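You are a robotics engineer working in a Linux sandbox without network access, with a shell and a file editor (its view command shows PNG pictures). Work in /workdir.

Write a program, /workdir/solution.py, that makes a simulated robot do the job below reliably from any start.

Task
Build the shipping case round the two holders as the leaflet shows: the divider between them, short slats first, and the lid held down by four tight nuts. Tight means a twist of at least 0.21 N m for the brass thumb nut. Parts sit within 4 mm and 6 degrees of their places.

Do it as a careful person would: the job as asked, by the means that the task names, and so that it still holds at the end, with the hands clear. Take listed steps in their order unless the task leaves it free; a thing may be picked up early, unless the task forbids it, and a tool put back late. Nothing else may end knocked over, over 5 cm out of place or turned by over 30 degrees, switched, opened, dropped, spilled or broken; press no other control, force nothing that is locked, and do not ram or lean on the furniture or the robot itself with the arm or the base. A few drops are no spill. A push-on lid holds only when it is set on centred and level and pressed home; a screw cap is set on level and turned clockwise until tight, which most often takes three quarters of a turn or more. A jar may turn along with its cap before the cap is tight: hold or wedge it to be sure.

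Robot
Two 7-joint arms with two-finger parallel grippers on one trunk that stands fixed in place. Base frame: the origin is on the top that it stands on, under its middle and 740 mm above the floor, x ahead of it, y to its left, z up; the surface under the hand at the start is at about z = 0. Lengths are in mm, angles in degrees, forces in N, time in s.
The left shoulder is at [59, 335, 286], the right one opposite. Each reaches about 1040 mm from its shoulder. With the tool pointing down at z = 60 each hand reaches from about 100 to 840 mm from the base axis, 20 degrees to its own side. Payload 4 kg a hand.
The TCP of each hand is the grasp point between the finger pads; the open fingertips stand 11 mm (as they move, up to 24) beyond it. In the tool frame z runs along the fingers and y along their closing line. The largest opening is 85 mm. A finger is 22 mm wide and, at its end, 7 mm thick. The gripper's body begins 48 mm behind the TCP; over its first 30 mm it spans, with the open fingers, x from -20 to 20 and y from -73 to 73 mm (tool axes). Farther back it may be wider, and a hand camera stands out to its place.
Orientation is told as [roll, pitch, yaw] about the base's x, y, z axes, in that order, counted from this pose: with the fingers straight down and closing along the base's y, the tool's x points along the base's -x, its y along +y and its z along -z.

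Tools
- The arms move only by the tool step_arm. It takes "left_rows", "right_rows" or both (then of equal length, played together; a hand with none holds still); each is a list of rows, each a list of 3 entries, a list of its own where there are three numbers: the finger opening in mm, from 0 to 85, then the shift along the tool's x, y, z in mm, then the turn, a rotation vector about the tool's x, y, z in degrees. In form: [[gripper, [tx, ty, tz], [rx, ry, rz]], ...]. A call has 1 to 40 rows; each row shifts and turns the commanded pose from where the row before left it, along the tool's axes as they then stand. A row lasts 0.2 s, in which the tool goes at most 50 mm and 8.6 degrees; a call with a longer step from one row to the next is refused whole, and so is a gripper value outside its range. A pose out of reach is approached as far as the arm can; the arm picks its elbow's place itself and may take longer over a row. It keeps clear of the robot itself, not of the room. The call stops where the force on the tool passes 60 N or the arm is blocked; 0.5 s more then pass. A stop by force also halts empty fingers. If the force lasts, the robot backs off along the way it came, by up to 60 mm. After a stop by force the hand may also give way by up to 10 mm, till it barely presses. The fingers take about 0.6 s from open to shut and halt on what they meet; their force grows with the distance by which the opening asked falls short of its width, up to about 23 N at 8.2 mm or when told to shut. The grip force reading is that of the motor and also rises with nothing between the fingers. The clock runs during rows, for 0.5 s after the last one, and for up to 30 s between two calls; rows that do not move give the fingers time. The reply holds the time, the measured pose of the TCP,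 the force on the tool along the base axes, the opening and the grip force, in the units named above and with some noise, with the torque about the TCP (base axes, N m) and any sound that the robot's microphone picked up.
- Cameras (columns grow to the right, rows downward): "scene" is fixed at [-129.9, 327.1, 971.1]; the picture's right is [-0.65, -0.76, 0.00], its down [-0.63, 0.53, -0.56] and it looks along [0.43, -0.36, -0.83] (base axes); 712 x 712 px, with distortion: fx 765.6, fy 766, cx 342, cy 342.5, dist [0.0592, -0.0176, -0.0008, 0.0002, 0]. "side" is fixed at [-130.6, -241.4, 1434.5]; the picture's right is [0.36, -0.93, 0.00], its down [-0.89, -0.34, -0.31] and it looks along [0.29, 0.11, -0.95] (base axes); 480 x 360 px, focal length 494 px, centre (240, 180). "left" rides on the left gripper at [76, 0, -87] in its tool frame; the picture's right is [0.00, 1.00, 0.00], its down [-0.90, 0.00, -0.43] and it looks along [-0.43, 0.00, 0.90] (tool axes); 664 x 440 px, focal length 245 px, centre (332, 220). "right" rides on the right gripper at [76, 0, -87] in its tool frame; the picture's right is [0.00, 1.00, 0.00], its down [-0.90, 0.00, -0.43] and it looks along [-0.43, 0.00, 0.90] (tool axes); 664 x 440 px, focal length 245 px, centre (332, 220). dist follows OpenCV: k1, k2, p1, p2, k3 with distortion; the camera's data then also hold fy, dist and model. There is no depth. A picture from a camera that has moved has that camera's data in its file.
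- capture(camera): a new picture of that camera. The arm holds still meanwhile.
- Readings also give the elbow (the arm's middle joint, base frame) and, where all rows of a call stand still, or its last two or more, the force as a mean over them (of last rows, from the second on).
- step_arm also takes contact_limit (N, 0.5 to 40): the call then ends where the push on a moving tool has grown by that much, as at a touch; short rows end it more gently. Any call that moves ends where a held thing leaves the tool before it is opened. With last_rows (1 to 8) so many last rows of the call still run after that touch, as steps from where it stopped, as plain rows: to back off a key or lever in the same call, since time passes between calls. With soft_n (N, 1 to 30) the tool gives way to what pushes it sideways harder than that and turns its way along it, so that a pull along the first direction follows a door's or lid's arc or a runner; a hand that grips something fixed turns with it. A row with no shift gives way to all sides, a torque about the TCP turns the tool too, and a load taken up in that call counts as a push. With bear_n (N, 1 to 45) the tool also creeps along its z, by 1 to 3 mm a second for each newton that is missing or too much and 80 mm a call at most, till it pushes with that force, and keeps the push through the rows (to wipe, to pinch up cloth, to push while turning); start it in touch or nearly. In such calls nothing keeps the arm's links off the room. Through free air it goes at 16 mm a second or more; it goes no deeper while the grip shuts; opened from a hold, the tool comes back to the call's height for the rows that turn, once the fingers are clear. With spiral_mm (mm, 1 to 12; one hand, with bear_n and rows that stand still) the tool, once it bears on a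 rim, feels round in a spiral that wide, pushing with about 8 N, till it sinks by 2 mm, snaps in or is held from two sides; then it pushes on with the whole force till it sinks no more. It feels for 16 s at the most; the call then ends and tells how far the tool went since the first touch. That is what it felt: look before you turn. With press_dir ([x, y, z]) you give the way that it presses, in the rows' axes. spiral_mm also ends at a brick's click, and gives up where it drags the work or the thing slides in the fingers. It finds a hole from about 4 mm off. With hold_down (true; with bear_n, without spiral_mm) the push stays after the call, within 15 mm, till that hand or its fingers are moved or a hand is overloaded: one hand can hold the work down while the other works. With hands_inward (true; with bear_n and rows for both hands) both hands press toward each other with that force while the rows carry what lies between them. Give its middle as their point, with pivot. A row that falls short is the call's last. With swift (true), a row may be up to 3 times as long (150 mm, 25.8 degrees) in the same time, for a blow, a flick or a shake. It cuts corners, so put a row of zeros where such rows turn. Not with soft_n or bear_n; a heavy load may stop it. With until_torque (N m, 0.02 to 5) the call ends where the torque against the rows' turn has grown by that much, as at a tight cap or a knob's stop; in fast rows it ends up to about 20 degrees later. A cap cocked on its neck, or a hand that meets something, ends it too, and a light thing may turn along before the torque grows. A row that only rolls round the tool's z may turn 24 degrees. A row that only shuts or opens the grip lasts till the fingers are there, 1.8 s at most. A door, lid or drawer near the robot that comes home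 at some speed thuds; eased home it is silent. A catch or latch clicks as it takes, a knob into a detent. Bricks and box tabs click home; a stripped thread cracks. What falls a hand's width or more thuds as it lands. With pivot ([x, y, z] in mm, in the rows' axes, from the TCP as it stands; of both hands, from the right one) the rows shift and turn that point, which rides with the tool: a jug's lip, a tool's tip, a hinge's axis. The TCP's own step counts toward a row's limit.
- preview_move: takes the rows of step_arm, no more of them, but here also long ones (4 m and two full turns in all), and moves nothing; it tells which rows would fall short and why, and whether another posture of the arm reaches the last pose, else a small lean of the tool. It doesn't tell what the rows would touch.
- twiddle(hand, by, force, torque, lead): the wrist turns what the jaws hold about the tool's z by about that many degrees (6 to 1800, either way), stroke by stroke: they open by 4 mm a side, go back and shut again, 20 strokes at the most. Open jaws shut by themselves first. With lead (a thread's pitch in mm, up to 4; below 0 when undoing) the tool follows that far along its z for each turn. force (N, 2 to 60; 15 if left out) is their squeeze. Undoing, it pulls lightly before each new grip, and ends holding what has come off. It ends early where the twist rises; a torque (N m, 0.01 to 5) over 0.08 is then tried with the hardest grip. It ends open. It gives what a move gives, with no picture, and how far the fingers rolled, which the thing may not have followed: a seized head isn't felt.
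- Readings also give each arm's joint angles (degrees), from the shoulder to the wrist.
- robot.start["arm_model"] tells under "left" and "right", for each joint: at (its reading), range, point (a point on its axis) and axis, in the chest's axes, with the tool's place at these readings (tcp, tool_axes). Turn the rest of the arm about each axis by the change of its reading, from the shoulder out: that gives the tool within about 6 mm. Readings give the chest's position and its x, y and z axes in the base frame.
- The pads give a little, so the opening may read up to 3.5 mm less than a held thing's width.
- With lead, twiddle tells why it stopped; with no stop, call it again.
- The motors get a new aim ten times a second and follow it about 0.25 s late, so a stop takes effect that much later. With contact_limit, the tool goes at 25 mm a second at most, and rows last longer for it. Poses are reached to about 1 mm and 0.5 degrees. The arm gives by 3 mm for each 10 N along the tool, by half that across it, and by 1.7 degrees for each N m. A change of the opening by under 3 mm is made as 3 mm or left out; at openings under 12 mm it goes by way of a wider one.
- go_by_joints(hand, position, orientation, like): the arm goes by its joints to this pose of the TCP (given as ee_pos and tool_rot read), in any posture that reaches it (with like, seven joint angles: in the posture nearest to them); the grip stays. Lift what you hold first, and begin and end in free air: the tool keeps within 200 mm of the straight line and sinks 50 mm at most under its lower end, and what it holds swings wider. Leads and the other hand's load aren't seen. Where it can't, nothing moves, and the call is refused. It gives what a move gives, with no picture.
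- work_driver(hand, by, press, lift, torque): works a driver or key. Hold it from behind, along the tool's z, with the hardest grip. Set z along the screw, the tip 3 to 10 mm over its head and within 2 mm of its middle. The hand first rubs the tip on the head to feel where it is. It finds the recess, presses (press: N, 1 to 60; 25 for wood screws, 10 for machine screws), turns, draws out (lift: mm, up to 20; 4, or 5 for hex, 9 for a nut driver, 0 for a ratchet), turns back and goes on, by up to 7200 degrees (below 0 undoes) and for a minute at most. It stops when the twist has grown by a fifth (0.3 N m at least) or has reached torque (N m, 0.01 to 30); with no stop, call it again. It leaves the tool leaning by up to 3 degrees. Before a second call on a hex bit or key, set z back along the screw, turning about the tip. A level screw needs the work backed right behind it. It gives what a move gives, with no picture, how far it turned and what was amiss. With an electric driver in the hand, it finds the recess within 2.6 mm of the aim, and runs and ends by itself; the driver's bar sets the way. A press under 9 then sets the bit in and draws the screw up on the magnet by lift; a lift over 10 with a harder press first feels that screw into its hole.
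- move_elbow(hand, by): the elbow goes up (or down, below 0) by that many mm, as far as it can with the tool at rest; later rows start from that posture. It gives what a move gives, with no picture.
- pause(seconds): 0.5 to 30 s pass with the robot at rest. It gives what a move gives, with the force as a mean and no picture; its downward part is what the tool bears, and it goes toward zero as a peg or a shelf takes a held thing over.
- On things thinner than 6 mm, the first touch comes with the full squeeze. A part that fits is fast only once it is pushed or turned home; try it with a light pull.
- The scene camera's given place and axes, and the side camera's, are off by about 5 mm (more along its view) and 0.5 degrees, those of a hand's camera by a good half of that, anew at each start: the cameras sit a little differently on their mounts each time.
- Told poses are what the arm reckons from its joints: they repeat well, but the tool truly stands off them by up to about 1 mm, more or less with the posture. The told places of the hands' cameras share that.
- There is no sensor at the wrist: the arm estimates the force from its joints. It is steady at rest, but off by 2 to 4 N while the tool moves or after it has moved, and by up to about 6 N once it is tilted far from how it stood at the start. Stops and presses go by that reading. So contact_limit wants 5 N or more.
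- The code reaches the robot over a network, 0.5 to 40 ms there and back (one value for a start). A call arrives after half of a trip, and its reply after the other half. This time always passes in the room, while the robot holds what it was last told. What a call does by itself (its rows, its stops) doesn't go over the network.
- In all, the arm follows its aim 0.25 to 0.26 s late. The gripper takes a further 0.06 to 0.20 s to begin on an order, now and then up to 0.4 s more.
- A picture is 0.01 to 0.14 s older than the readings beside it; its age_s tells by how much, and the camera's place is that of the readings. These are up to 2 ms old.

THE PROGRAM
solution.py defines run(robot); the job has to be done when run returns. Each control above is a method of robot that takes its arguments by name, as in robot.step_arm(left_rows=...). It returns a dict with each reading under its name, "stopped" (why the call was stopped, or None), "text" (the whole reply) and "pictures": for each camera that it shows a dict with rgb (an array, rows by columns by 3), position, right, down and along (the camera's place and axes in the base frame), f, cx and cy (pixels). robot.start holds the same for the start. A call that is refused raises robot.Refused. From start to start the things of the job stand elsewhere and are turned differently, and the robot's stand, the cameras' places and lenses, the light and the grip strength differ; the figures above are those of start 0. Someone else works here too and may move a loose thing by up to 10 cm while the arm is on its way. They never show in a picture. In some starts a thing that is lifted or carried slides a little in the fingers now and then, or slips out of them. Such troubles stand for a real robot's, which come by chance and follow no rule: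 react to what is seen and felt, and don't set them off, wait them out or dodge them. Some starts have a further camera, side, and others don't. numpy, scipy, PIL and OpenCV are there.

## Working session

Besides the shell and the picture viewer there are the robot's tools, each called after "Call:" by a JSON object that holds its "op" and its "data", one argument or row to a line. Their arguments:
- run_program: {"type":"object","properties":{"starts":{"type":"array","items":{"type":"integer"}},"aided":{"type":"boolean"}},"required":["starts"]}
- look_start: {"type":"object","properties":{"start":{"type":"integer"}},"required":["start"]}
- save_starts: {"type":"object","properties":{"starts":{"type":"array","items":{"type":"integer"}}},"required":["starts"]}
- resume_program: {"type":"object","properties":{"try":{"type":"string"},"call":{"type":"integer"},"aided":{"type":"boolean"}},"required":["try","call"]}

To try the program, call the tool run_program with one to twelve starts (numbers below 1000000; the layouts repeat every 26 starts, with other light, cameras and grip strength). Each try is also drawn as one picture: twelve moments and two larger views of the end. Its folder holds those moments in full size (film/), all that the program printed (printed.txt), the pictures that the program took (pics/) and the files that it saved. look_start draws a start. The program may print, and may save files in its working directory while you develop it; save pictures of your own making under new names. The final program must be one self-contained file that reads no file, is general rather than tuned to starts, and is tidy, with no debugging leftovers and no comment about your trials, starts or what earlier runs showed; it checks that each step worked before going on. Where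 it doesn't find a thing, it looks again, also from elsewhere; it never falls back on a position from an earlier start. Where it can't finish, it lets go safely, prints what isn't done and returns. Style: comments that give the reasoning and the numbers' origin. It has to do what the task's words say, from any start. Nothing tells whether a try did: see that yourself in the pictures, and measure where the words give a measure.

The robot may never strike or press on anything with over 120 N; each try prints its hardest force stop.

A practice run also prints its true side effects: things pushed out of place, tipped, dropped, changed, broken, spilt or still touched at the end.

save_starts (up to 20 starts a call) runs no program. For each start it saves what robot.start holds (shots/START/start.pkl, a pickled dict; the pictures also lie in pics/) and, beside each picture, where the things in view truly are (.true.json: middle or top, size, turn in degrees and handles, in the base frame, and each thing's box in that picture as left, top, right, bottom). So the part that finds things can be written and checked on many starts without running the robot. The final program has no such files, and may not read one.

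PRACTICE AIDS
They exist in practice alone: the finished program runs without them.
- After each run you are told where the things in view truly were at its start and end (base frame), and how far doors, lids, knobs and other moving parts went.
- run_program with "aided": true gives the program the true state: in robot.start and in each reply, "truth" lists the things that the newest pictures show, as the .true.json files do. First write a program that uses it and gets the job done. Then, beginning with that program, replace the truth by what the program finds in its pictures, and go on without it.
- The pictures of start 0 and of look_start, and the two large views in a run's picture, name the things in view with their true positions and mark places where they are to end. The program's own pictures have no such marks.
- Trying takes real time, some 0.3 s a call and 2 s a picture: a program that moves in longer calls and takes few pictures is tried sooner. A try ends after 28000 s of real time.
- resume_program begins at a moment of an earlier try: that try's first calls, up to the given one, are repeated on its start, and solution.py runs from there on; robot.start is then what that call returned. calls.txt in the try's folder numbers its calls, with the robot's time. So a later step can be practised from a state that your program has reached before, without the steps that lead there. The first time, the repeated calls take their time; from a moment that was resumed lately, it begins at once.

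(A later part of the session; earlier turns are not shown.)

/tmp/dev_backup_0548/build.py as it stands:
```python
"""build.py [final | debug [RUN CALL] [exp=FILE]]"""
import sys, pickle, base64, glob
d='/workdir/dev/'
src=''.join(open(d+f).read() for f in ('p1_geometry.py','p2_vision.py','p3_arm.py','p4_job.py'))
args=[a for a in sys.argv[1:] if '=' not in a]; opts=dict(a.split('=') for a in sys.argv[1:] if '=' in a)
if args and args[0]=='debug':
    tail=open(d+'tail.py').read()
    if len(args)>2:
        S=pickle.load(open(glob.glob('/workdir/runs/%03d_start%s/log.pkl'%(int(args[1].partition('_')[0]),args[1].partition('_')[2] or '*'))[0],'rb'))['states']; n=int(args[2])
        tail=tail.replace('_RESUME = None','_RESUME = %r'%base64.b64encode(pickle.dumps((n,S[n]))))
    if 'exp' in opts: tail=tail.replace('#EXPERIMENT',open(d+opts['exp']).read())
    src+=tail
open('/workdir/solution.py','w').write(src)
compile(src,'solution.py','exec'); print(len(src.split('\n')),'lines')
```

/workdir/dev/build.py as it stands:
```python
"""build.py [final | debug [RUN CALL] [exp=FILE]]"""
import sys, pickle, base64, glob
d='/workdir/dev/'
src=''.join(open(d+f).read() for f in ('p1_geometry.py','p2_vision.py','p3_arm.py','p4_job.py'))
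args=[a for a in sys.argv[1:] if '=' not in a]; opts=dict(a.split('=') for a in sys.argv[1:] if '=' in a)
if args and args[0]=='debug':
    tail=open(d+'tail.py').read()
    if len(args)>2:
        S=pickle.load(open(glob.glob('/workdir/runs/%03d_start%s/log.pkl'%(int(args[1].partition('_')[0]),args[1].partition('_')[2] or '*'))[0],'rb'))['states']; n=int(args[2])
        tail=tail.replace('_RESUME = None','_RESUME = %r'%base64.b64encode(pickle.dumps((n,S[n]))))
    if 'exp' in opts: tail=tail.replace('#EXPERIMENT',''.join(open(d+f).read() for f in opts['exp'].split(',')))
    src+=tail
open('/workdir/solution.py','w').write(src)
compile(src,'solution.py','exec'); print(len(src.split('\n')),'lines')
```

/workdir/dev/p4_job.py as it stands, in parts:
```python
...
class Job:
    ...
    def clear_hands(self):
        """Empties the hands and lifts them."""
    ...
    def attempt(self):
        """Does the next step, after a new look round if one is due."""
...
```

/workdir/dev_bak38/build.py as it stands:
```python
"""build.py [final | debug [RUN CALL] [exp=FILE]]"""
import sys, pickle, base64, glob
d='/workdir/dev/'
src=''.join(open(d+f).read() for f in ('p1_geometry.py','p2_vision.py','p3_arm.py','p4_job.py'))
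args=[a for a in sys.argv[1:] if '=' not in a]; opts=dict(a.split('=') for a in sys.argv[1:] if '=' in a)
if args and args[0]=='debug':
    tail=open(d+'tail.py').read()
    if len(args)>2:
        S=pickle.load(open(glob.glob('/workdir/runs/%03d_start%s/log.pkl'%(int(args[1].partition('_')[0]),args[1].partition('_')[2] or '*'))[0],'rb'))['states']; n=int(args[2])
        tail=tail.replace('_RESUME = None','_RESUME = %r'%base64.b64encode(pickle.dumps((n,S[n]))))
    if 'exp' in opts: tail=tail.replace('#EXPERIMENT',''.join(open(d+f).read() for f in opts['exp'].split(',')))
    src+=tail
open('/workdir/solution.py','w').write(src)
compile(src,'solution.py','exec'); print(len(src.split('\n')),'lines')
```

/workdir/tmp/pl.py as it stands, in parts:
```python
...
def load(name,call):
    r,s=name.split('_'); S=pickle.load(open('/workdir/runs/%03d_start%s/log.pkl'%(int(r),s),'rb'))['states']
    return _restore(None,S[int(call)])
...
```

```bash
cd /workdir && cat dev/p2_vision.py
```

```text
# ---------------------------------------------------------------- seeing

def sample(image, pixels):
    """The image at fractional pixel places."""
    flat = np.reshape(pixels, (-1, pixels.shape[-2], 2)).astype(np.float32)
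    out = np.concatenate([cv2.remap(image, flat[first:first + 30000], None, cv2.INTER_LINEAR,       # remap's limit
                                    borderMode=cv2.BORDER_REPLICATE) for first in range(0, len(flat), 30000)])
    return out.reshape(pixels.shape[:-1] + image.shape[2:])


def edge_field(image, blur):
    """Edges as double-angle vectors of length 0 to 1. Summed along a line's normal they
    reward an edge that runs with the line and punish one that crosses it."""
    gx, gy = (cv2.Sobel(image, cv2.CV_32F, *order, scale=1 / 8) for order in ((1, 0), (0, 1)))
    xx, yy, xy = (gx * gx).sum(2), (gy * gy).sum(2), (gx * gy).sum(2)
    field = np.dstack([xx - yy, 2 * xy]) / (xx + yy + 9.0 ** 2)[..., None]    # grain stays under 9 a pixel
    return cv2.GaussianBlur(field, (0, 0), blur)


def camera_pose(picture):
    frame = pose(*picture["position"])
    frame[:3, :3] = Rotation.from_matrix(np.array([picture[key] for key in ("right", "down", "along")]).T).as_matrix()
    return frame


class View:
    """A hand camera's picture. holder is the camera's told pose on the tool, mount the correction
    to that, and load the solids of what the fingers hold, in the tool frame."""

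    def __init__(self, picture, holder, mount, opening, load=()):
        self.image = cv2.GaussianBlur(np.asarray(picture["rgb"], np.float32), (0, 0), 0.5)
        self.focal = picture["f"]
        self.centre = np.array([picture["cx"], picture["cy"]]) - 0.5
        self.told = camera_pose(picture)
        self.camera, self.tool = self.told @ twist(mount), self.told @ inverse(holder)
        self.opening, self.load = opening, load
        # Wood and brass are redder than the green mat, whose own tint depends on the camera.
        red, green = self.image[..., 0], self.image[..., 1]
        warmth = (red - green) / (red + green + 20)
        self.warmth = warmth - np.percentile(warmth[:240][green[:240] > 40], 12)

    @property
    def eye(self):
        return self.camera[:3, 3]

    def from_tool(self, tool):
        """The same camera with the tool at another pose."""
        view = copy.copy(self)
        view.camera, view.tool = tool @ inverse(self.tool) @ self.camera, tool
        return view

    def in_hand(self):
        """The view counted from the tool, for looking at what rides in the fingers."""
        view = self.from_tool(pose())
        view.load = ()
        return view

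    def depth(self, points):
        return (points - self.eye) @ self.camera[:3, 2]

    def project(self, points):
        local = (points - self.eye) @ self.camera[:3, :3]
        return local[..., :2] / np.maximum(local[..., 2:], 1.0) * self.focal + self.centre

    def within(self, pixels, border=4):
        height, width = self.image.shape[:2]
        return ((pixels >= border) & (pixels < (width - border, height - border))).all(axis=-1)

    def sees(self, points, solids=()):
        fingers = hand_solids(round(self.opening))[:-len(CAMERA_AND_WRIST)]
        blocks = joined(moved(joined(fingers, self.load), self.tool), solids)
        return self.within(self.project(points)) & (self.depth(points) > 20) & ~hidden(points, self.eye, blocks)

    def free(self):
        """1 where the picture isn't covered by the gripper, 0 there and along its border."""
        free = np.pad(np.ones(np.subtract(self.image.shape[:2], 2), np.float32), 1)
        for *spans, frame in gripper_pieces(self.opening):
            corners = carry(frame, list(itertools.product(*spans)))
            corners[:, 2] = np.maximum(corners[:, 2], -85)      # the rest is behind the camera
            hull = cv2.convexHull(self.project(carry(self.tool, corners)).astype(np.int32))
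            cv2.fillConvexPoly(free, hull, 0)
        return cv2.erode(free, np.ones((9, 9), np.uint8))

    def field(self):
        return edge_field(self.image, 1.0) * self.free[..., None]

    def plane(self, xs, ys, z):
        """Pixels of a level grid of points."""
        grid = np.stack(np.broadcast_arrays(xs[None, :], ys[:, None], z), axis=-1)
        return self.project(grid)


def trace(view, edges, frame):
    """Where a part's edge samples lie, in space and in the picture, and their normals there."""
    points, along = carry(frame, edges[:, :3]), edges[:, 3:6] @ frame[:3, :3].T
    points = points + edges[:, 15:16] * unit(np.cross(along, view.eye - points))
    pixels = view.project(points)
    normals = unit(view.project(points + 0.1 * along) - pixels)[:, ::-1] * (1, -1)
    return points, pixels, normals


def usable_edges(view, edges, frame, solids):
    """The samples that this view shows, without those whose side face is seen so nearly
    edge-on that its two edges blur into one."""
    points, pixels, normals = trace(view, edges, frame)
    sight = unit(view.eye - points) @ frame[:3, :3]
    first, second = (edges[:, 6:9] * sight).sum(1), (edges[:, 9:12] * sight).sum(1)
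    flank = np.abs(((view.project(points + edges[:, 12:15] @ frame[:3, :3].T) - pixels) * normals).sum(1))
    blurred = (second > 0) & (flank > 0.4) & (flank < 3.0)
    facing = (np.maximum(first, second) > GRAZING) | (edges[:, 15] != 0)
    return edges[facing & ~blurred & view.sees(points, solids)]


def find_steps(view, pixels, normals, reach):
    """Along each normal, the offset of the best colour step within reach, and its steepness."""
    ticks = np.arange(-reach - 2.5, reach + 2.51, 0.25)
    line = pixels[:, None] + normals[:, None] * ticks[:, None]
    along = (normals[:, ::-1] * (1, -1))[:, None]
    profile = sum(sample(view.image, line + k * along) for k in (-0.8, 0, 0.8)) / 3

    def steepness(values):
        return 4 * np.linalg.norm(ndimage.gaussian_filter1d(values, 1.5, axis=1, order=1), axis=2)

    slope = steepness(profile)
    peaks = (slope == ndimage.maximum_filter1d(slope, 5, axis=1)) & (np.abs(ticks) <= reach + 0.5)
    merit = np.sqrt(slope) * peaks / (1 + 0.5 * (ticks / reach) ** 2)
    best, rows = merit.argmax(1), np.arange(len(pixels))
    # The lens blurs light, not grey levels: only with the gamma undone is the step's middle where
    # the edge is. A side that is too bright for the camera spreads, by 0.15 pixels for each clipped colour.
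    slope_of_light = steepness((profile / 255) ** 2.2) * (np.abs(ticks - ticks[best, None]) <= 1.75)
    weight = np.maximum(slope_of_light - 0.6 * slope_of_light.max(1, keepdims=True), 0) + 1e-12
    clipped = (profile > 250).sum(2)
    spread = 0.15 * (clipped[rows, best + 8] - clipped[rows, best - 8])
    return (weight * ticks).sum(1) / weight.sum(1) + spread, slope[rows, best] * (merit[rows, best] > 0)


LYING = (10, 10, 1.0, 0.3, 0.3, 6)      # how far a fit may move a part that rests on something level
FAR = (7, 4, 2.5, 1.5, 1.5)             # the pixels searched in each round of a fit that starts some mm off


def fit(shape, guess, views, freedom=LYING, solids=(), reaches=(4, 2.5, 1.5, 1.5)):
    """Moves the shape from the guess until its edges lie on the pictures' edges."""
    step, stiffness = np.zeros(6), np.diag(1 / np.array(freedom, float) ** 2)
    edges = [usable_edges(view, shape.edges, guess, solids) for view in views]
    pairs = [(view, rows) for view, rows in zip(views, edges) if len(rows)]
    if sum(map(len, edges)) < 12:
        return Part(shape, guess, 0.0)
    for reach in reaches:
        frame, slopes, offsets, strengths, slack = guess @ twist(step), [], [], [], []
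        for view, rows in pairs:
            points, pixels, normals = trace(view, rows, frame)
            offset, strength = find_steps(view, pixels, normals, reach)
            outward = (normals * (pixels - view.centre)).sum(1, keepdims=True)
            by_shift = np.hstack([normals * view.focal, -outward]) @ view.camera[:3, :3].T
            by_shift /= view.depth(points)[:, None]
            by_turn = np.radians(np.cross(points - frame[:3, 3], by_shift))
            slopes.append(np.hstack([by_shift @ guess[:3, :3], by_turn @ guess[:3, :3]]))
            offsets.append(offset)
            strengths.append(strength)
            slack.append(0.55 + 0.2 * view.focal / view.depth(points))      # the shapes are good to 0.2 mm
        slopes, offsets, found = np.vstack(slopes), np.hstack(offsets), np.hstack(strengths) > 5
        change = np.zeros(6)
        for scale in (reach, reach / 2, reach / 4, reach / 4):
            weight = found / (1 + ((offsets - slopes @ change) / scale) ** 2) ** 2 / 0.7 ** 2
            change = np.linalg.solve(slopes.T * weight @ slopes + stiffness,
                                     slopes.T * weight @ offsets - stiffness @ step)
        step = step + change
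    agrees, groups = found & (np.abs(offsets - slopes @ change) < np.hstack(slack)), np.vstack(edges)[:, 16]
    shown = [k for k in set(groups) if np.sum(groups == k) > np.sum(shape.edges[:, 16] == k) / 3]
    support = min([agrees.mean()] + [agrees[groups == k].mean() + 0.3 for k in shown])
    return Part(shape, guess @ twist(step), float(support))


def woodenness(part, views, solids=()):
    """The share of the part's inner points that don't show the mat's colour."""
    points, votes = carry(part.pose, part.shape.inner), []
    for view in views:
        pixels = view.project(points)
        bright = sample(view.image, pixels)[:, 0] > 225         # where the red is clipped, the colour is lost
        votes += list(((sample(view.warmth, pixels) > 0.045) | bright)[view.sees(points, solids)])
    return float(np.mean(votes)) if votes else 0.0


def level_template(shape, yaw):
    """The shape's level upper edges, turned: their places, their heights in steps of 4 mm below the
    topmost one, and their normals as double-angle vectors."""
    rows = shape.edges[(np.abs(shape.edges[:, 5]) < 0.8) & (shape.edges[:, [8, 11]].max(axis=1) > 0.01)]
    turn = pose(z=shape.rest, yaw=yaw)
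    points, along = carry(turn, rows[:, :3]), rows[:, 3:6] @ turn[:3, :3].T
    double = 2 * np.arctan2(along[:, 0], -along[:, 1])
    top = points[:, 2].max()
    heights = np.round(top - 4 * np.round((top - points[:, 2]) / 4 - 1e-6), 1)
    return points[:, :2], heights, np.c_[np.cos(double), np.sin(double)].astype(np.float32)


def candidates(shape, views, region, count):
    """Rough poses of a shape that rests on the table in region = (x0, x1, y0, y1). The pictures
    are laid onto the planes of its edges, where only edges at that height agree between them."""
    cell = 2.0 if shape.period else 1.0
    places, heights, _ = level_template(shape, 0)
    extent = np.linalg.norm(places, axis=1).max()
    pad = int(extent / cell) + 2
    xs, ys = (np.arange(a - pad * cell, b + pad * cell, cell) for a, b in (region[:2], region[2:]))
    fields = {z: np.zeros((len(ys), len(xs), 3), np.float32) for z in set(heights)}
    for view in views:
        for z, total in fields.items():
            pixels = view.plane(xs, ys, z)
            seen = cv2.erode(sample(view.free, pixels), np.ones((5, 5), np.uint8))
            total += np.dstack([edge_field(sample(view.image, pixels), 0.9) * seen[..., None], seen])
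    fields = {z: [total[..., k] / np.maximum(total[..., 2], 1) for k in (0, 1)] for z, total in fields.items()}
    best = np.full((len(ys) - 2 * pad, len(xs) - 2 * pad), -1.0, np.float32)
    best_yaw = np.zeros_like(best)
    for yaw in np.arange(0, shape.period or 1, np.degrees(1.8 * cell / extent)):
        score = np.zeros_like(best)
        places, heights, normals = level_template(shape, yaw)
        for (i, j), z, normal in zip(np.round(places / cell).astype(int) + pad, heights, normals):
            for field, weight in zip(fields[z], normal):
                score += weight * field[j:j + best.shape[0], i:i + best.shape[1]]
        score /= len(places)
        best_yaw[score > best] = yaw
        best = np.maximum(best, score)
    rows, columns = np.nonzero((best == ndimage.maximum_filter(best, 7)) & (best > 0.1))
    order = np.argsort(-best[rows, columns])[:count]
    return [Part(shape, pose(xs[columns[k] + pad], ys[rows[k] + pad], shape.rest, yaw=best_yaw[rows[k], columns[k]]))
            for k in order]


def nut_candidates(views, region, solids, level=0.0):
    """Rough poses of nuts that may lie any way. On its side a nut has few plain edges, but brass has far
    less blue in it than the mat or the lid, so it is looked for as a spot of that colour."""
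    xs, ys = (np.arange(a - 24, b + 25, 2.0) for a, b in (region[:2], region[2:]))
    layers = []
    for view in views:
        pixels = view.plane(xs, ys, level + 10)
        red, _, blue = np.moveaxis(sample(view.image, pixels), 2, 0)
        layers.append(np.ma.array((red - blue) / (red + blue + 20), mask=sample(view.free, pixels) < 1))
    brass, radius = np.ma.median(np.ma.stack(layers), axis=0).filled(0), 2 * np.hypot(*np.mgrid[-11:12, -11:12])
    score = (cv2.filter2D(brass, -1, (radius < 9) / np.sum(radius < 9))
             - ndimage.percentile_filter(brass, 70, footprint=(radius > 18) & (radius < 23)))[12:-12, 12:-12]
    least = 0.2 if level else 0.12      # the ends of the lid's handle are yellowish too
    spots = sorted((-score[j, i], xs[i + 12], ys[j + 12])
                   for j, i in np.argwhere((score == ndimage.maximum_filter(score, 11)) & (score > least)))
    spots = [(x, y) for _, x, y in spots if clearance([x, y, level + 10], solids) > 5][:5]
    return [Part(shape, pose(x, y, level, yaw=yaw))
            for x, y in spots for shape in NUT_SHAPES for yaw in range(0, shape.period or 1, 30)]


def clearest(fits, views, count, solids, gap):
    """Up to count of the fits that are well borne out and whose inner points keep that gap from the solids."""
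    parts = []
    for part in sorted(fits, key=lambda part: -part.support):
        inner = carry(part.pose, part.shape.inner)
        if (part.support >= part.shape.least and woodenness(part, views, solids) > 0.75
                and clearance(inner, solids_of(parts)) > 5 and clearance(inner, solids) > gap):
            parts.append(part)
    return parts[:count]


def detect(guesses, views, count, solids):
    """Up to count of the guessed parts, as they truly rest. Heights come out right to 1.5 mm, so
    a fit that sinks or rises farther counts for less."""
    fits = [fit(guess.shape, guess.pose, views, solids=solids, reaches=(4, 4, 2.5, 1.5, 1.5)) for guess in guesses]
    for part, guess in zip(fits, guesses):
        part.support -= max(abs(part.pose[2, 3] - guess.pose[2, 3]) - 1.5, 0) / 10
        part.astray = guess.pose[2, 3] > guess.shape.rest
    return clearest(fits, views, count, solids, 1)


def edge_strength(view, points, along):
    """How plainly the picture shows edges that run through the points in those directions."""
    pixels = view.project(points)
    x, y = np.moveaxis(unit(view.project(points + along) - pixels), -1, 0)
    return (sample(view.field, pixels) * np.stack([y * y - x * x, -2 * x * y], axis=-1)).sum(-1)


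def stray_lines(view, parts):
    """The picture's straight lines that are no edges of the gripper or of these parts, as pairs of pixels."""
    free = view.free.copy()
    for part in parts:
        places, along = part.shape.edges[:, :3], part.shape.edges[:, 3:6]
        strokes = carry(part.pose, np.stack([places - 5 * along, places + 5 * along], axis=1))
        strokes = view.project(strokes[view.depth(strokes[:, 0]) > 50])
        cv2.polylines(free, np.round(strokes).astype(np.int32), False, 0, 2)
    ends = cv2.createLineSegmentDetector().detect(view.image[..., 0].astype(np.uint8))[0].reshape(-1, 2, 2)
    clear = sample(free, np.linspace(ends[:, 0], ends[:, 1], 10, axis=1)).mean(axis=1) > 0.3
    return ends[clear & (np.linalg.norm(ends[:, 0] - ends[:, 1], axis=1) > 22) & sample(view.free, ends).all(axis=1)]


def stray_edges(views, parts, solids):
    """The plainest straight edges over the table that belong to none of the parts and solids, as pairs
    of end points. Each line in one picture is cut with the planes of the lines in the others."""
    fans, found = [], []
    for view in views:
        ends = stray_lines(view, parts)
        rays = np.dstack([(ends - view.centre) / view.focal, np.ones((len(ends), 2))]) @ view.camera[:3, :3].T
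        fans.append((view.eye, unit(rays), unit(np.cross(rays[:, 0], rays[:, 1]))))
    for (eye, rays, planes), (other_eye, other_rays, other_planes) in itertools.permutations(fans, 2):
        a, b = np.nonzero(np.abs(planes @ other_planes.T) < 0.97)       # planes that cross at 14 degrees or more
        depth = (other_planes[b] @ (other_eye - eye))[:, None, None] / (rays[a] @ other_planes[b, :, None] + 1e-9)
        ends = eye + depth * rays[a]
        toward = unit(ends.mean(axis=1) - other_eye)[:, :, None]
        overlap = (other_rays[b] @ toward).min(axis=(1, 2)) > other_rays.prod(axis=1).sum(axis=1)[b]
        length = np.linalg.norm(ends[:, 0] - ends[:, 1], axis=1)
        over_table = ((ends > (60, -720, 3)) & (ends < (680, 720, 260))).all(axis=(1, 2))
        found.append(ends[overlap & over_table & (length > 45) & (length < 245)])
    ends = np.vstack(found)
    points = ends[:, :1] + np.linspace(0.05, 0.95, 8)[:, None] * (ends[:, 1:] - ends[:, :1])
    outside = [(points @ solid[:, :3].T + solid[:, 3]).max(axis=2) > 3 for solid in solids]
    clear = np.all(outside, axis=0).mean(axis=1) > 0.5
    if not clear.any():
        return []
    ends, points = ends[clear], points[clear]
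    along = unit(ends[:, 1:] - ends[:, :1])
    score = sum(np.maximum(edge_strength(view, points, along).mean(axis=1), 0) ** 2 for view in views)
    score, chosen = score * np.linalg.norm(ends[:, 0] - ends[:, 1], axis=1) ** 0.25, []
    for _ in range(min(len(ends), 90)):     # a line's other pieces count for less once it has been chosen
        best = ends[score.argmax()]
        in_line = np.linalg.norm(np.cross(ends - best[0], unit(best[1] - best[0])), axis=2).max(axis=1) < 4
        same = np.minimum(np.abs(ends - best).max(axis=(1, 2)), np.abs(ends - best[::-1]).max(axis=(1, 2))) < 15
        score[in_line] *= np.where(same[in_line], 0, 0.8)
        chosen.append(best)
    return chosen


def line_frame(start, end):
    """A frame at start whose x points to end."""
    frame = pose(*start)
    frame[:3, :3] = Rotation.align_vectors([end - start], [X])[0].as_matrix()
    return frame


def detect_astray(shape, views, strays, count, solids, leniency):
    """Up to count parts of this shape in any pose: one of its long edges is laid along a stray
    edge, end to end, and it is turned about that in steps that move it by 8 mm."""
    rows = shape.edges[::max(1, len(shape.edges) // 90)]
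    girth = np.abs(carry(inverse(line_frame(*shape.spines[0])), rows[:, :3])[:, 1:]).max()
    rolls = np.array([pose(roll=roll) for roll in np.arange(0, 360, np.degrees(8 / girth))])
    guesses, fits = [], []
    for ends, spine in itertools.product(strays, shape.spines):
        frames = np.vstack([line_frame(*seen) @ rolls @ inverse(line_frame(*own))
                            for seen in (ends, ends[::-1]) for own in (spine, spine[::-1])])
        points, along, first, second = (rows[:, k:k + 3] @ frames[:, :3, :3].transpose(0, 2, 1) for k in (0, 3, 6, 9))
        points += frames[:, None, :3, 3]
        total, shown = 0, 1
        for view in views:
            sight = unit(view.eye - points)
            facing = np.maximum((first * sight).sum(2), (second * sight).sum(2)) > GRAZING
            total, shown = total + (edge_strength(view, points, along) * facing).sum(1), shown + facing.sum(1)
        score = total / shown * (points[..., 2].min(axis=1) > -5)
        guesses += [(score[k], frames[k]) for k in np.argsort(-score)[:2]]
    for _, frame in sorted(guesses, key=lambda guess: -guess[0]):
        inner = carry(frame, shape.inner)
        new = all(np.linalg.norm(carry(part.pose, shape.inner).mean(0) - inner.mean(0)) > 5 for part in fits)
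        if new and clearance(inner, solids) > -2.5 and len(fits) < 12 + 6 * count:
            for reaches in ((5, 4, 2.5, 1.5), (4, 2.5, 1.5, 1.5)):
                part = fit(shape, frame, views, (8,) * 6, solids, reaches)
                frame = part.pose
            fits.append(Part(shape, frame @ shape.flip if frame[2, 2] < 0 else frame, part.support + leniency, True))
    return clearest(fits, views, count, solids, -2)       # it may lean on something


def holes_in(view, z):
    """Middles of the dark round holes in the faces that lie z above the table."""
    xs, ys = np.arange(60.0, 560), np.arange(-700.0, 700)
    pixels = view.plane(xs, ys, z)
    sharp = np.linalg.norm(np.gradient(pixels, axis=1), axis=2) > 0.45      # a hole spans 4 pixels or more
    red = sample(view.image[..., 0], pixels)
    radius = np.hypot(*np.mgrid[-8:9, -8:9])
    core = cv2.filter2D(red, -1, (radius < 3.3) / np.sum(radius < 3.3))
    collar = cv2.erode(cv2.GaussianBlur(red, (0, 0), 0.8), ((radius > 6.6) & (radius < 7.6)).astype(np.uint8))
    contrast = (collar - core) / (collar + 20) * (sharp & view.within(pixels, 12))
    hole = Shape("hole", [ring(0, 0, 0, HOLE_RADIUS, 24)])
    fits = [fit(hole, pose(xs[i], ys[j], z), [view], (5, 5, 0.01, 0.01, 0.01, 0.01), reaches=(2, 1.5))
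            for j, i in zip(*np.nonzero((contrast == ndimage.maximum_filter(contrast, 11)) & (contrast > 0.25)))]
    return [part.pose[:3, 3] for part in fits if part.support > 0.85]


def calibrate(views):
    """The correction of a hand camera's told pose that makes the slats' and the lid's holes
    stand still from view to view. Also gives how many sightings agree with it."""
    sightings = [(k, place) for k, view in enumerate(views) for place in holes_in(view, SLAT_HEIGHT)]
    holes, used = [], set()
    for _, place in sightings:          # no two holes are nearer than 30 mm to each other
        near = [n for n, (_, other) in enumerate(sightings) if n not in used and np.linalg.norm(other - place) < 17]
        if len({sightings[n][0] for n in near}) == len(near) >= 3:
            used.update(near)
            holes.append([sightings[n] for n in near])
    if len(holes) < 4:
        return np.zeros(6), 0
    which = np.array([(n, k) for n, seen in enumerate(holes) for k, _ in seen])
    pixels = np.array([views[k].project(place) for seen in holes for k, place in seen])
    told = np.array([view.told for view in views])
    # The unknowns are the mount's shift and turn and the holes' places, each with a prior.
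    prior = np.r_[np.zeros(6), np.ravel([seen[0][1] for seen in holes])]
    spread = np.r_[5, 5, 8, 0.5, 0.5, 0.5, np.full(3 * len(holes), 50.0)]

    def errors(values):
        cameras = inverse(told @ twist(values[:6]))[which[:, 1]]
        local = np.einsum("nij,nj->ni", cameras[:, :3, :3], values[6:].reshape(-1, 3)[which[:, 0]]) + cameras[:, :3, 3]
        return np.r_[np.ravel(local[:, :2] / local[:, 2:] * views[0].focal + views[0].centre - pixels),
                     0.3 * (values - prior) / spread]

    values = prior.copy()
    for scales in ((10, 5, 2, 1), (3, 1.5, 0.8, 0.8)):
        for scale in scales:
            error = errors(values)
            slopes = np.array([(errors(values + 1e-3 * axis) - error) / 1e-3 for axis in np.eye(len(values))]).T
            weight = 1 / (1 + (error / scale) ** 2)
            weight[pixels.size:] = 1
            values -= np.linalg.solve(slopes.T * weight @ slopes, slopes.T * weight @ error)
        # Now it is plain which holes are the lid's. Their known heights fix the mount along its view.
        prior[8::3] = np.where(values[8::3] > (SLAT_HEIGHT + LID_THICKNESS) / 2, SLAT_HEIGHT, LID_THICKNESS)
        spread[8::3] = 0.2
    return values[:6], int(np.sum(np.abs(errors(values)[:pixels.size]).reshape(-1, 2).max(axis=1) < 0.8))
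```

```bash
cd /workdir && grep -n "== call\|TROUBLE\|  plan" runs/038_start126/log.txt | tail -50; ls runs/038_start126; tail -3 runs/038_start126/calls.txt
```

```text
388:   plan 0.2s cost 1.7 left long slat  (311.4 336.1 0.2 | -0.0 0.1 -179.9) tool (316.0 336.1 29.9 | 0.0 19.9 0.1) w18 o24 
399:!! TROUBLE the long slat slipped out of the fingers
402:== call 360 real 688s: survey, 14 steps left, next long slat
420:== call 396 real 760s: put_in, 14 steps left, next long slat
421:   plan 0.2s cost 2.4 left long slat  (268.0 510.6 1.0 | -0.4 0.2 172.0) tool (267.8 510.4 28.4 | -0.4 0.2 172.0) w18 o38 
431:!! TROUBLE the long slat slipped out of the fingers
434:== call 409 real 794s: survey, 14 steps left, next long slat
452:== call 445 real 863s: survey, 14 steps left, next long slat
466:== call 465 real 905s: put_in, 14 steps left, next long slat
467:   plan 0.5s cost 2.1 left long slat  (260.1 461.0 0.4 | -0.1 0.1 174.0) tool (294.5 457.3 30.2 | 0.1 19.9 -6.0) w18 o38 
478:== call 477 real 929s: insert, 14 steps left, next long slat
498:== call 494 real 952s: put_in, 13 steps left, next short slat
499:   plan 0.2s cost 1.1 right short slat  (246.5 -248.7 0.3 | 0.0 0.1 177.8) tool (251.1 -248.9 30.0 | -0.0 19.9 -2.2) w18 o38 
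510:== call 506 real 969s: insert, 13 steps left, next short slat
534:== call 525 real 996s: put_in, 12 steps left, next short slat
535:   plan 0.1s cost 3.0 right short slat  (225.7 -423.5 0.1 | 0.1 -0.2 21.2) tool (232.8 -420.8 29.5 | 0.1 33.8 21.2) w18 o38 
545:== call 536 real 1012s: insert, 12 steps left, next short slat
567:== call 554 real 1040s: put_in, 11 steps left, next long slat
568:   plan 0.1s cost 7.4 left long slat  (299.7 372.6 0.1 | 0.0 -0.1 0.1) tool (302.0 372.6 29.0 | 0.0 9.9 0.1) w18 o24 
576:!! TROUBLE the fingers met something on the way to the long slat
578:== call 563 real 1052s: survey, 11 steps left, next long slat
589:== call 581 real 1082s: put_in, 11 steps left, next long slat
590:   plan 0.1s cost 7.2 left long slat  (310.3 343.0 0.1 | 0.3 -0.1 0.1) tool (312.5 342.8 29.0 | 0.3 9.9 0.1) w18 o24 
597:!! TROUBLE the fingers met something on the way to the long slat
599:== call 589 real 1102s: survey, 11 steps left, next long slat
610:== call 607 real 1133s: survey, 11 steps left, next long slat
622:== call 626 real 1179s: put_in, 11 steps left, next long slat
623:   plan 0.4s cost 7.1 left long slat  (299.9 372.6 0.1 | -0.2 -0.1 0.0) tool (274.5 372.7 29.8 | -0.2 19.9 -0.1) w18 o24 
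631:!! TROUBLE the fingers met something on the way to the long slat
633:== call 635 real 1199s: survey, 11 steps left, next long slat
644:== call 653 real 1235s: survey, 11 steps left, next long slat
656:== call 672 real 1283s: put_in, 11 steps left, next long slat
657:   plan 8.1s cost 7.1 left long slat  (310.3 343.0 0.0 | 0.2 -0.2 0.1) tool (419.7 343.0 38.5 | -0.2 -14.8 -179.9) w18 o24 MEET (420.0 114.5 342.1 | -0.0 -18.1 -90.0)(420.0 -0.0 340.0 | 0.0 16.9 -90.0)
665:!! TROUBLE the fingers met something on the way to the long slat
667:== call 681 real 1317s: survey, 11 steps left, next long slat
678:== call 699 real 1360s: survey, 11 steps left, next long slat
690:== call 718 real 1405s: put_in, 11 steps left, next long slat
691:   plan 7.8s cost 7.4 left long slat  (299.9 372.6 0.1 | -0.1 -0.1 0.1) tool (332.1 372.7 29.1 | -0.1 9.9 0.1) w18 o24 
699:!! TROUBLE the fingers met something on the way to the long slat
701:== call 727 real 1438s: survey, 11 steps left, next long slat
711:== call 742 real 1470s: survey, 11 steps left, next long slat
723:== call 761 real 1508s: put_in, 11 steps left, next long slat
724:   plan 7.4s cost 7.4 left long slat  (310.3 343.0 0.2 | 0.1 -0.2 0.0) tool (342.5 342.9 29.3 | 0.1 9.8 0.1) w18 o24 
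732:!! TROUBLE the fingers met something on the way to the long slat
734:== call 770 real 1540s: survey, 11 steps left, next long slat
745:== call 788 real 1578s: survey, 11 steps left, next long slat
757:== call 807 real 1621s: put_in, 11 steps left, next long slat
758:   plan 7.3s cost 7.8 left long slat  (310.2 343.1 0.0 | 0.3 -0.2 0.1) tool (284.8 343.0 29.6 | 0.3 19.8 0.2) w18 o24 
766:!! TROUBLE the fingers met something on the way to the long slat
769:== call 817 real 1651s: end
calls.txt
film.png
log.pkl
log.txt
printed.txt
solution.py
815 1300.8 s step_arm
816 1302.5 s step_arm
817 1305.4 s step_arm
```

```bash
cd /workdir && for s in 13 15; do echo "=== $s"; grep -n "== call\|TROUBLE\|  plan\|astray\|  case\|~~" runs/040_start$s/log.txt | cut -c1-260; done; ls runs/040_start13 runs/040_start13/film; cat dev/lab.py | head -80
```

```text
=== 13
1:== call 0 real 0s: survey, 24 steps left, next divider
10:   case (405.0 -59.9 -0.8 | -0.0 0.0 -0.0) s0.69
17:== call 19 real 25s: survey, 24 steps left, next divider
26:   case (404.7 -60.0 -0.6 | 0.0 0.1 0.0) s0.79
33:== call 38 real 50s: put_in, 24 steps left, next divider
34:   plan 0.1s cost 1.3 left divider  (457.3 127.5 5.8 | -0.1 -0.1 101.1) tool (457.2 127.2 143.8 | -0.1 -0.1 101.1) w6 o26   
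35:~~ will drop divider after rows 12
45:== call 49 real 62s: insert, 24 steps left, next divider
48:~~ dropping near (401.3 2.4 364.8 | 0.1 -0.1 152.3)
51:!! TROUBLE the divider slipped out of the fingers
53:== call 54 real 66s: survey, 24 steps left, next divider
66:   case (404.7 -59.8 -0.7 | 0.0 0.1 0.0) s0.75
73:   astray divider 16.5s (318.2 -132.3 22.8 | -89.7 -24.6 -8.2)s0.78
74:== call 90 real 127s: put_in, 24 steps left, next divider
75:   plan 17.9s cost 5.0 right divider ASTRAY (318.2 -132.3 22.8 | -89.7 -24.6 -8.2) tool (375.0 -69.9 55.7 | -33.4 0.3 -98.1) w15 o35 MEET (420.0 -92.3 336.7 | 0.0 44.6 -90.0)(420.0 0.0 340.0 | -0.0 45.4 90.0) PRY 
83:!! TROUBLE the fingers met something on the way to the divider
85:== call 99 real 165s: survey, 24 steps left, next divider
92:   case (404.9 -59.8 -0.8 | 0.1 0.0 -0.0) s0.66
99:   astray divider 2.8s (337.9 6.6 22.2 | -89.7 24.6 172.1)s0.81
100:== call 117 real 192s: survey, 24 steps left, next divider
108:   case (404.5 -59.9 -0.8 | 0.0 0.1 0.0) s0.76
115:   astray divider 2.9s (318.1 -132.7 22.6 | 89.8 24.6 171.9)s0.76
116:== call 136 real 223s: put_in, 24 steps left, next divider
117:   plan 5.9s cost 5.3 right divider ASTRAY (318.1 -132.7 22.6 | 89.8 24.6 171.9) tool (372.1 -89.9 55.3 | -33.4 0.2 -98.0) w15 o28 MEET (420.0 -78.3 348.7 | 0.0 -46.1 90.0)(420.0 0.0 340.0 | 0.0 43.9 90.0) PRY 
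125:!! TROUBLE the fingers met something on the way to the divider
127:== call 145 real 243s: survey, 24 steps left, next divider
133:   case (404.9 -59.8 -0.7 | 0.0 0.0 0.0) s0.69
140:   astray divider 2.8s (337.8 6.3 23.3 | -89.9 24.7 172.0)s0.81
141:== call 160 real 273s: survey, 24 steps left, next divider
149:   case (404.5 -60.7 -0.3 | -0.2 0.1 -0.0) s0.73
156:   astray divider 6.3s (318.3 -132.0 23.1 | -89.6 -24.6 -8.1)s0.78
157:== call 179 real 311s: put_in, 24 steps left, next divider
158:   plan 6.5s cost 5.6 right divider ASTRAY (318.3 -132.0 23.1 | -89.6 -24.6 -8.1) tool (369.4 -68.6 56.7 | -21.4 0.3 -97.9) w20 o40 MEET (420.0 -92.3 336.7 | 0.0 44.6 -90.0)(420.0 0.0 340.0 | -0.0 45.4 90.0) PRY 
166:!! TROUBLE the fingers met something on the way to the divider
168:== call 188 real 333s: end
=== 15
1:== call 0 real 0s: survey, 24 steps left, next divider
10:   case (405.2 -111.9 -1.7 | -0.2 -0.0 -0.0) s0.71
17:== call 19 real 27s: survey, 24 steps left, next divider
26:   case (405.7 -111.2 0.1 | -0.2 -0.0 0.0) s0.70
33:== call 38 real 60s: put_in, 24 steps left, next divider
34:   plan 0.2s cost 1.7 left divider  (508.4 163.6 6.2 | -0.2 -0.0 79.5) tool (508.0 163.7 144.2 | -0.2 -0.0 79.5) w6 o26   
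35:~~ will drop divider after rows 8
45:== call 49 real 72s: insert, 24 steps left, next divider
48:~~ dropping near (510.3 98.9 358.7 | 0.0 -0.1 59.8)
51:!! TROUBLE the divider slipped out of the fingers
53:== call 54 real 76s: survey, 24 steps left, next divider
66:   case (405.6 -110.6 -0.1 | -0.1 -0.1 0.0) s0.72
73:   astray divider 15.8s (405.4 -6.4 34.0 | 89.9 39.1 134.2)s0.77
74:== call 90 real 155s: put_in, 24 steps left, next divider
75:   plan 12.6s cost 5.7 right divider ASTRAY (405.4 -6.4 34.0 | 89.9 39.1 134.2) tool (492.4 33.2 76.7 | -6.9 0.0 -135.8) w20 o33 MEET (420.0 -78.3 348.7 | 0.0 46.1 -90.0)(420.0 0.0 340.0 | 0.0 43.9 90.0) PRY 
83:!! TROUBLE the fingers met something on the way to the divider
85:== call 99 real 188s: survey, 24 steps left, next divider
92:   case (405.2 -111.9 -1.7 | -0.2 -0.1 -0.0) s0.68
99:   astray divider 2.8s
100:== call 117 real 216s: survey, 24 steps left, next divider
108:   case (405.6 -110.5 0.0 | 0.0 -0.0 -0.0) s0.67
115:   astray divider 5.5s (405.5 -6.5 33.3 | 89.7 38.5 134.1)s0.81
116:== call 136 real 249s: put_in, 24 steps left, next divider
117:   plan 11.9s cost 6.4 right divider ASTRAY (405.5 -6.5 33.3 | 89.7 38.5 134.1) tool (436.8 -21.7 75.7 | -7.5 0.2 -135.7) w20 o26 MEET (420.0 -53.9 373.1 | 0.0 -49.3 90.0)(420.0 0.0 340.0 | -0.0 40.7 90.0) PRY 
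125:!! TROUBLE the fingers met something on the way to the divider
127:== call 145 real 277s: survey, 24 steps left, next divider
133:   case (405.6 -111.8 -1.1 | -0.1 -0.1 -0.1) s0.68
140:   astray divider 4.4s
141:== call 160 real 304s: survey, 24 steps left, next divider
149:   case (405.5 -111.6 0.3 | -0.3 -0.1 -0.1) s0.69
156:   astray divider 2.9s (405.6 -6.6 33.2 | 89.8 38.4 134.2)s0.84
157:== call 179 real 333s: put_in, 24 steps left, next divider
158:   plan 6.0s cost 6.5 left divider ASTRAY (405.6 -6.6 33.2 | 89.8 38.4 134.2) tool (492.8 32.7 75.7 | 7.6 -0.2 44.3) w20 o28 MEET (420.0 78.3 348.7 | 0.0 -46.1 -90.0)(420.0 0.0 340.0 | 0.0 43.9 -90.0) PRY 
165:!! TROUBLE the fingers met something on the way to the divider
167:== call 187 real 351s: end
runs/040_start13:
calls.txt
film
film.png
log.pkl
log.txt
pics
printed.txt
solution.py

runs/040_start13/film:
00_0s.png
01_21s.png
02_41s.png
03_58s.png
04_79s.png
05_100s.png
06_114s.png
07_159s.png
08_194s.png
09_253s.png
10_300s.png
11_355s.png
"""offline helpers: R=Run(8); R.view(id), R.show([fit numbers])"""
import pickle,glob,json,sys,time
exec(''.join(open('/workdir/dev/'+f).read() for f in ('p1_geometry.py','p2_vision.py','p3_arm.py','p4_job.py')))
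np.set_printoptions(suppress=True,precision=2,linewidth=200)
SH={s.name:s for s in list(globals().values()) if isinstance(s,Shape)}
SH.update(nut1=NUT_SHAPES[1],nut2=NUT_SHAPES[2])
def fmt(T): return "(%.1f %.1f %.1f | %.1f %.1f %.1f)" % (*T[:3, 3], *angles(T))
class Run:
    def __init__(s,n):
        n,_,st=str(n).partition('_'); s.dir=glob.glob(f'/workdir/runs/{int(n):03d}_start'+(st or '*'))[0]; d=pickle.load(open(s.dir+'/log.pkl','rb'))
        s.fits,s.states=d['fits'],d['states']; s.views={v['id']:v for v in d['views']}
        s.mounts={}
        for v in d['views']: s.mounts[v['hand']]=v['mount']
        s.files=sorted(glob.glob(s.dir+'/pics/*.png'),key=lambda f:int(f.split('/')[-1].split('_')[0]))
        s.files=[f for f in s.files if not f.split('/')[-1].startswith('000')][-len(s.views):]
        s.file=dict(zip(sorted(s.views),s.files))
    def view(s,i,mount=None):
        v=s.views[i]; T=v['told']
        pic=dict(rgb=cv2.imread(s.file[i])[...,::-1],f=245.,cx=332.,cy=220.,position=T[:3,3],right=T[:3,0],down=T[:3,1],along=T[:3,2])
        w=View(pic,v['holder'],s.mounts[v['hand']] if mount is None else mount,v['opening'],v['load']); w.id=i; w.rgb=pic['rgb']; return w
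    def fit_views(s,k):
        f=s.fits[k]; return [s.view(i).in_hand() if f['in_hand'] else s.view(i) for i in f['views']]
    def refit(s,k,**kw):
        f=s.fits[k]; return fit(SH[f['shape']],f['guess'],s.fit_views(k),*f['a'],**{**f['k'],**kw})
    def draw(s,k,which=-1,size=660,part=None):
        f=s.fits[k]; solids=f['k'].get('solids',f['a'][1] if len(f['a'])>1 else ())
        return overlay(s.fit_views(k)[which],SH[f['shape']],f['pose'] if part is None else part.pose,solids,size,'fit%d'%k)
def overlay(v,shape,T,solids=(),size=660,tag=''):
    rows=usable_edges(v,shape.edges,T,solids)
    if not len(rows): return cv2.resize(v.rgb[...,::-1],(size,size))
    _,px,n=trace(v,rows,T); off,st=find_steps(v,px,n,1.5)
    c=(px.min(0)+px.max(0))/2; h=max((px.max(0)-px.min(0)).max()/2+15,40); z=size/2/h
    M=np.array([[z,0,size/2-z*c[0]],[0,z,size/2-z*c[1]]]); im=cv2.warpAffine(np.ascontiguousarray(v.rgb[...,::-1]),M,(size,size),flags=cv2.INTER_CUBIC)
    for p,o,t in zip(px,off,st):
        q=M@np.r_[p,1]; cv2.circle(im,tuple(int(a*16) for a in q),24,(0,255,0) if t>5 and abs(o)<.7 else (0,0,255) if t>5 else (255,0,0),-1,cv2.LINE_AA,4)
    cv2.putText(im,'%s v%d'%(tag,v.id),(5,20),0,.6,(0,255,255),2); return im
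def sheet(ims,n=3,out='/workdir/tmp/a.jpg'):
    ims=list(ims)
    while len(ims)%n: ims.append(ims[0]*0)
    cv2.imwrite(out,np.vstack([np.hstack(ims[i:i+n]) for i in range(0,len(ims),n)]))
if __name__=='__main__':
    R=Run(sys.argv[1])
    if sys.argv[2]=='v':
        ims=[]
        for i in map(int,sys.argv[3:]):
            im=cv2.imread(R.file[i]); cv2.putText(im,str(i),(5,25),0,.8,(0,0,255),2); ims.append(im)
        sheet(ims,min(3,len(ims)) if len(ims)!=4 else 2)
    else: sheet([R.draw(*map(int,k.split(':'))) for k in sys.argv[2:]],min(3,len(sys.argv)-2))
```

```bash
cd /workdir && sed -n 74,84p runs/040_start13/log.txt | cut -c1-420; sed -n 74,84p runs/040_start15/log.txt | cut -c1-420; python3 dev/lab.py 40_13 v $(python3 - <<'E'
import pickle
d=pickle.load(open('/workdir/runs/040_start13/log.pkl','rb'))
print(*[v['id'] for v in d['views'] if 90<v['id']<100])
E
); cp tmp/a.jpg tmp/b.jpg;  python3 dev/lab.py 40_15 v $(python3 - <<'E'
import pickle
d=pickle.load(open('/workdir/runs/040_start15/log.pkl','rb'))
print(*[v['id'] for v in d['views'] if 90<v['id']<100])
E
); python3 -c "
import cv2,numpy as np
cv2.imwrite('tmp/a.jpg',np.vstack([cv2.imread('tmp/b.jpg'),cv2.imread('tmp/a.jpg')]))"
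cat > dev/e11.py <<'E'
def experiment(job):
    while len(job.steps) > 9 and job.setbacks < 4: job.attempt()
    job.clear_hands()
E
python3 dev/build.py debug 38_126 554 exp=e11.py
```

```text
== call 90 real 127s: put_in, 24 steps left, next divider
   plan 17.9s cost 5.0 right divider ASTRAY (318.2 -132.3 22.8 | -89.7 -24.6 -8.2) tool (375.0 -69.9 55.7 | -33.4 0.3 -98.1) w15 o35 MEET (420.0 -92.3 336.7 | 0.0 44.6 -90.0)(420.0 0.0 340.0 | -0.0 45.4 90.0) PRY 
#91 t158.7 r11.1 step_arm left {'left_rows': 27} [419.1, 500.6, 300.7] [0.1, 0.0, 40.2] F [0.2, 0.4, -0.4] M [-0.28, -0.07, -0.15] w 85.3 g0 q [-54, 17, -38, 92, 11, 75, 154]  
#92 t163.4 r2.5 step_arm right {'right_rows': 17} [397.1, -72.3, 253.4] [-33.3, 0.3, -97.8] F [-2.0, -1.2, -0.8] M [0.36, -0.27, -0.09] w 34.9 g0 q [11, 41, -27, 70, -5, 97, 47]  
   fit8 divider  [94] (318.0 -132.5 23.4 | -90.1 -24.6 -8.1) moved [0.1, -0.6, -0.2, -0.4, -0.1, 0.1] s0.79
#95 t165.9 r0.8 step_arm right {'right_rows': 5} [398.1, -72.5, 90.3] [-33.5, 0.1, -98.2] F [-1.5, -0.9, 0.2] M [0.13, -0.21, 0.0] w 34.9 g0 q [11, 53, -24, 81, -1, 76, 51]  
   fit9 divider  [97] (317.5 -132.5 23.0 | -90.2 -24.7 -7.9) moved [-0.6, 0.2, -0.0, -0.0, -0.1, -0.1] s0.94
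   fit10 divider  [94, 97] (318.1 -132.6 23.6 | -90.2 -24.7 -8.0) moved [0.8, -0.3, 0.0, -0.0, 0.0, 0.0] s0.89
#98 t169.4 r1.5 step_arm right {'right_rows': 10, 'contact_limit': 8} [381.9, -70.2, 67.6] [-33.3, -0.3, -98.2] F [-2.2, 0.3, 0.2] M [0.01, -0.11, 0.06] w 34.4 g0 q [12, 54, -24, 84, -1, 71, 51] stopped in row 9 (right hand): the force on the tool changed by as much as was asked; the commanded pose now lies on the row's line, as far along as t 
!! TROUBLE the fingers met something on the way to the divider
#99 t171.7 r1.5 step_arm right {'right_rows': 5} [382.8, -70.3, 248.3] [-33.3, -0.3, -98.3] F [-0.9, -1.9, -0.9] M [0.29, -0.11, -0.13] w 34.9 g0 q [11, 40, -27, 74, -5, 94, 46]  
== call 90 real 155s: put_in, 24 steps left, next divider
   plan 12.6s cost 5.7 right divider ASTRAY (405.4 -6.4 34.0 | 89.9 39.1 134.2) tool (492.4 33.2 76.7 | -6.9 0.0 -135.8) w20 o33 MEET (420.0 -78.3 348.7 | 0.0 46.1 -90.0)(420.0 0.0 340.0 | 0.0 43.9 90.0) PRY 
#91 t158.1 r12.8 step_arm left {'left_rows': 28} [419.1, 499.1, 300.9] [0.3, -0.1, 40.3] F [0.6, 0.7, 1.7] M [0.0, 0.02, 0.09] w 84.7 g0 q [-45, 15, -26, 92, 7, 74, 158]  
#92 t162.8 r2.6 step_arm right {'right_rows': 17} [496.9, 29.6, 235.9] [-6.9, 0.1, -135.7] F [0.8, -0.5, 0.4] M [0.0, 0.14, -0.05] w 33.2 g0 q [22, 42, -30, 64, 13, 78, -3]  
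   fit8 divider  [94] (404.9 -7.9 33.6 | 90.7 39.4 134.5) moved [-0.3, -0.7, -1.4, 0.5, 0.2, -0.3] s0.83
#95 t165.9 r1.0 step_arm right {'right_rows': 4} [494.9, 29.6, 117.9] [-6.5, -0.5, -136.0] F [1.1, -0.1, 2.3] M [-0.02, 0.23, 0.02] w 33.2 g0 q [22, 48, -27, 74, 15, 63, -4]  
   fit9 divider  [97] (404.5 -7.5 33.3 | 90.7 39.0 134.7) moved [0.6, 0.2, 0.0, -0.1, 0.2, 0.4] s0.73
   fit10 divider  [94, 97] (404.8 -7.5 33.9 | 90.5 39.2 134.5) moved [-0.5, 0.2, 0.2, -0.1, -0.1, -0.2] s0.72
#98 t168.2 r1.0 step_arm right {'right_rows': 10, 'contact_limit': 8} [495.3, 29.4, 115.4] [-6.5, -0.6, -136.0] F [1.6, -0.4, 3.1] M [0.01, 0.24, -0.01] w 33.2 g0 q [22, 49, -27, 74, 15, 62, -4] stopped in row 4 (right hand): the force on the tool changed by as much as was asked; the commanded pose now lies on the row's line, as far along as t 
!! TROUBLE the fingers met something on the way to the divider
#99 t169.7 r0.8 step_arm right {'right_rows': 4} [494.2, 28.5, 243.5] [-6.5, -0.5, -136.0] F [0.8, -0.8, 1.3] M [0.07, 0.19, -0.01] w 33.2 g0 q [23, 41, -28, 63, 12, 80, -3]  
2027 lines
```

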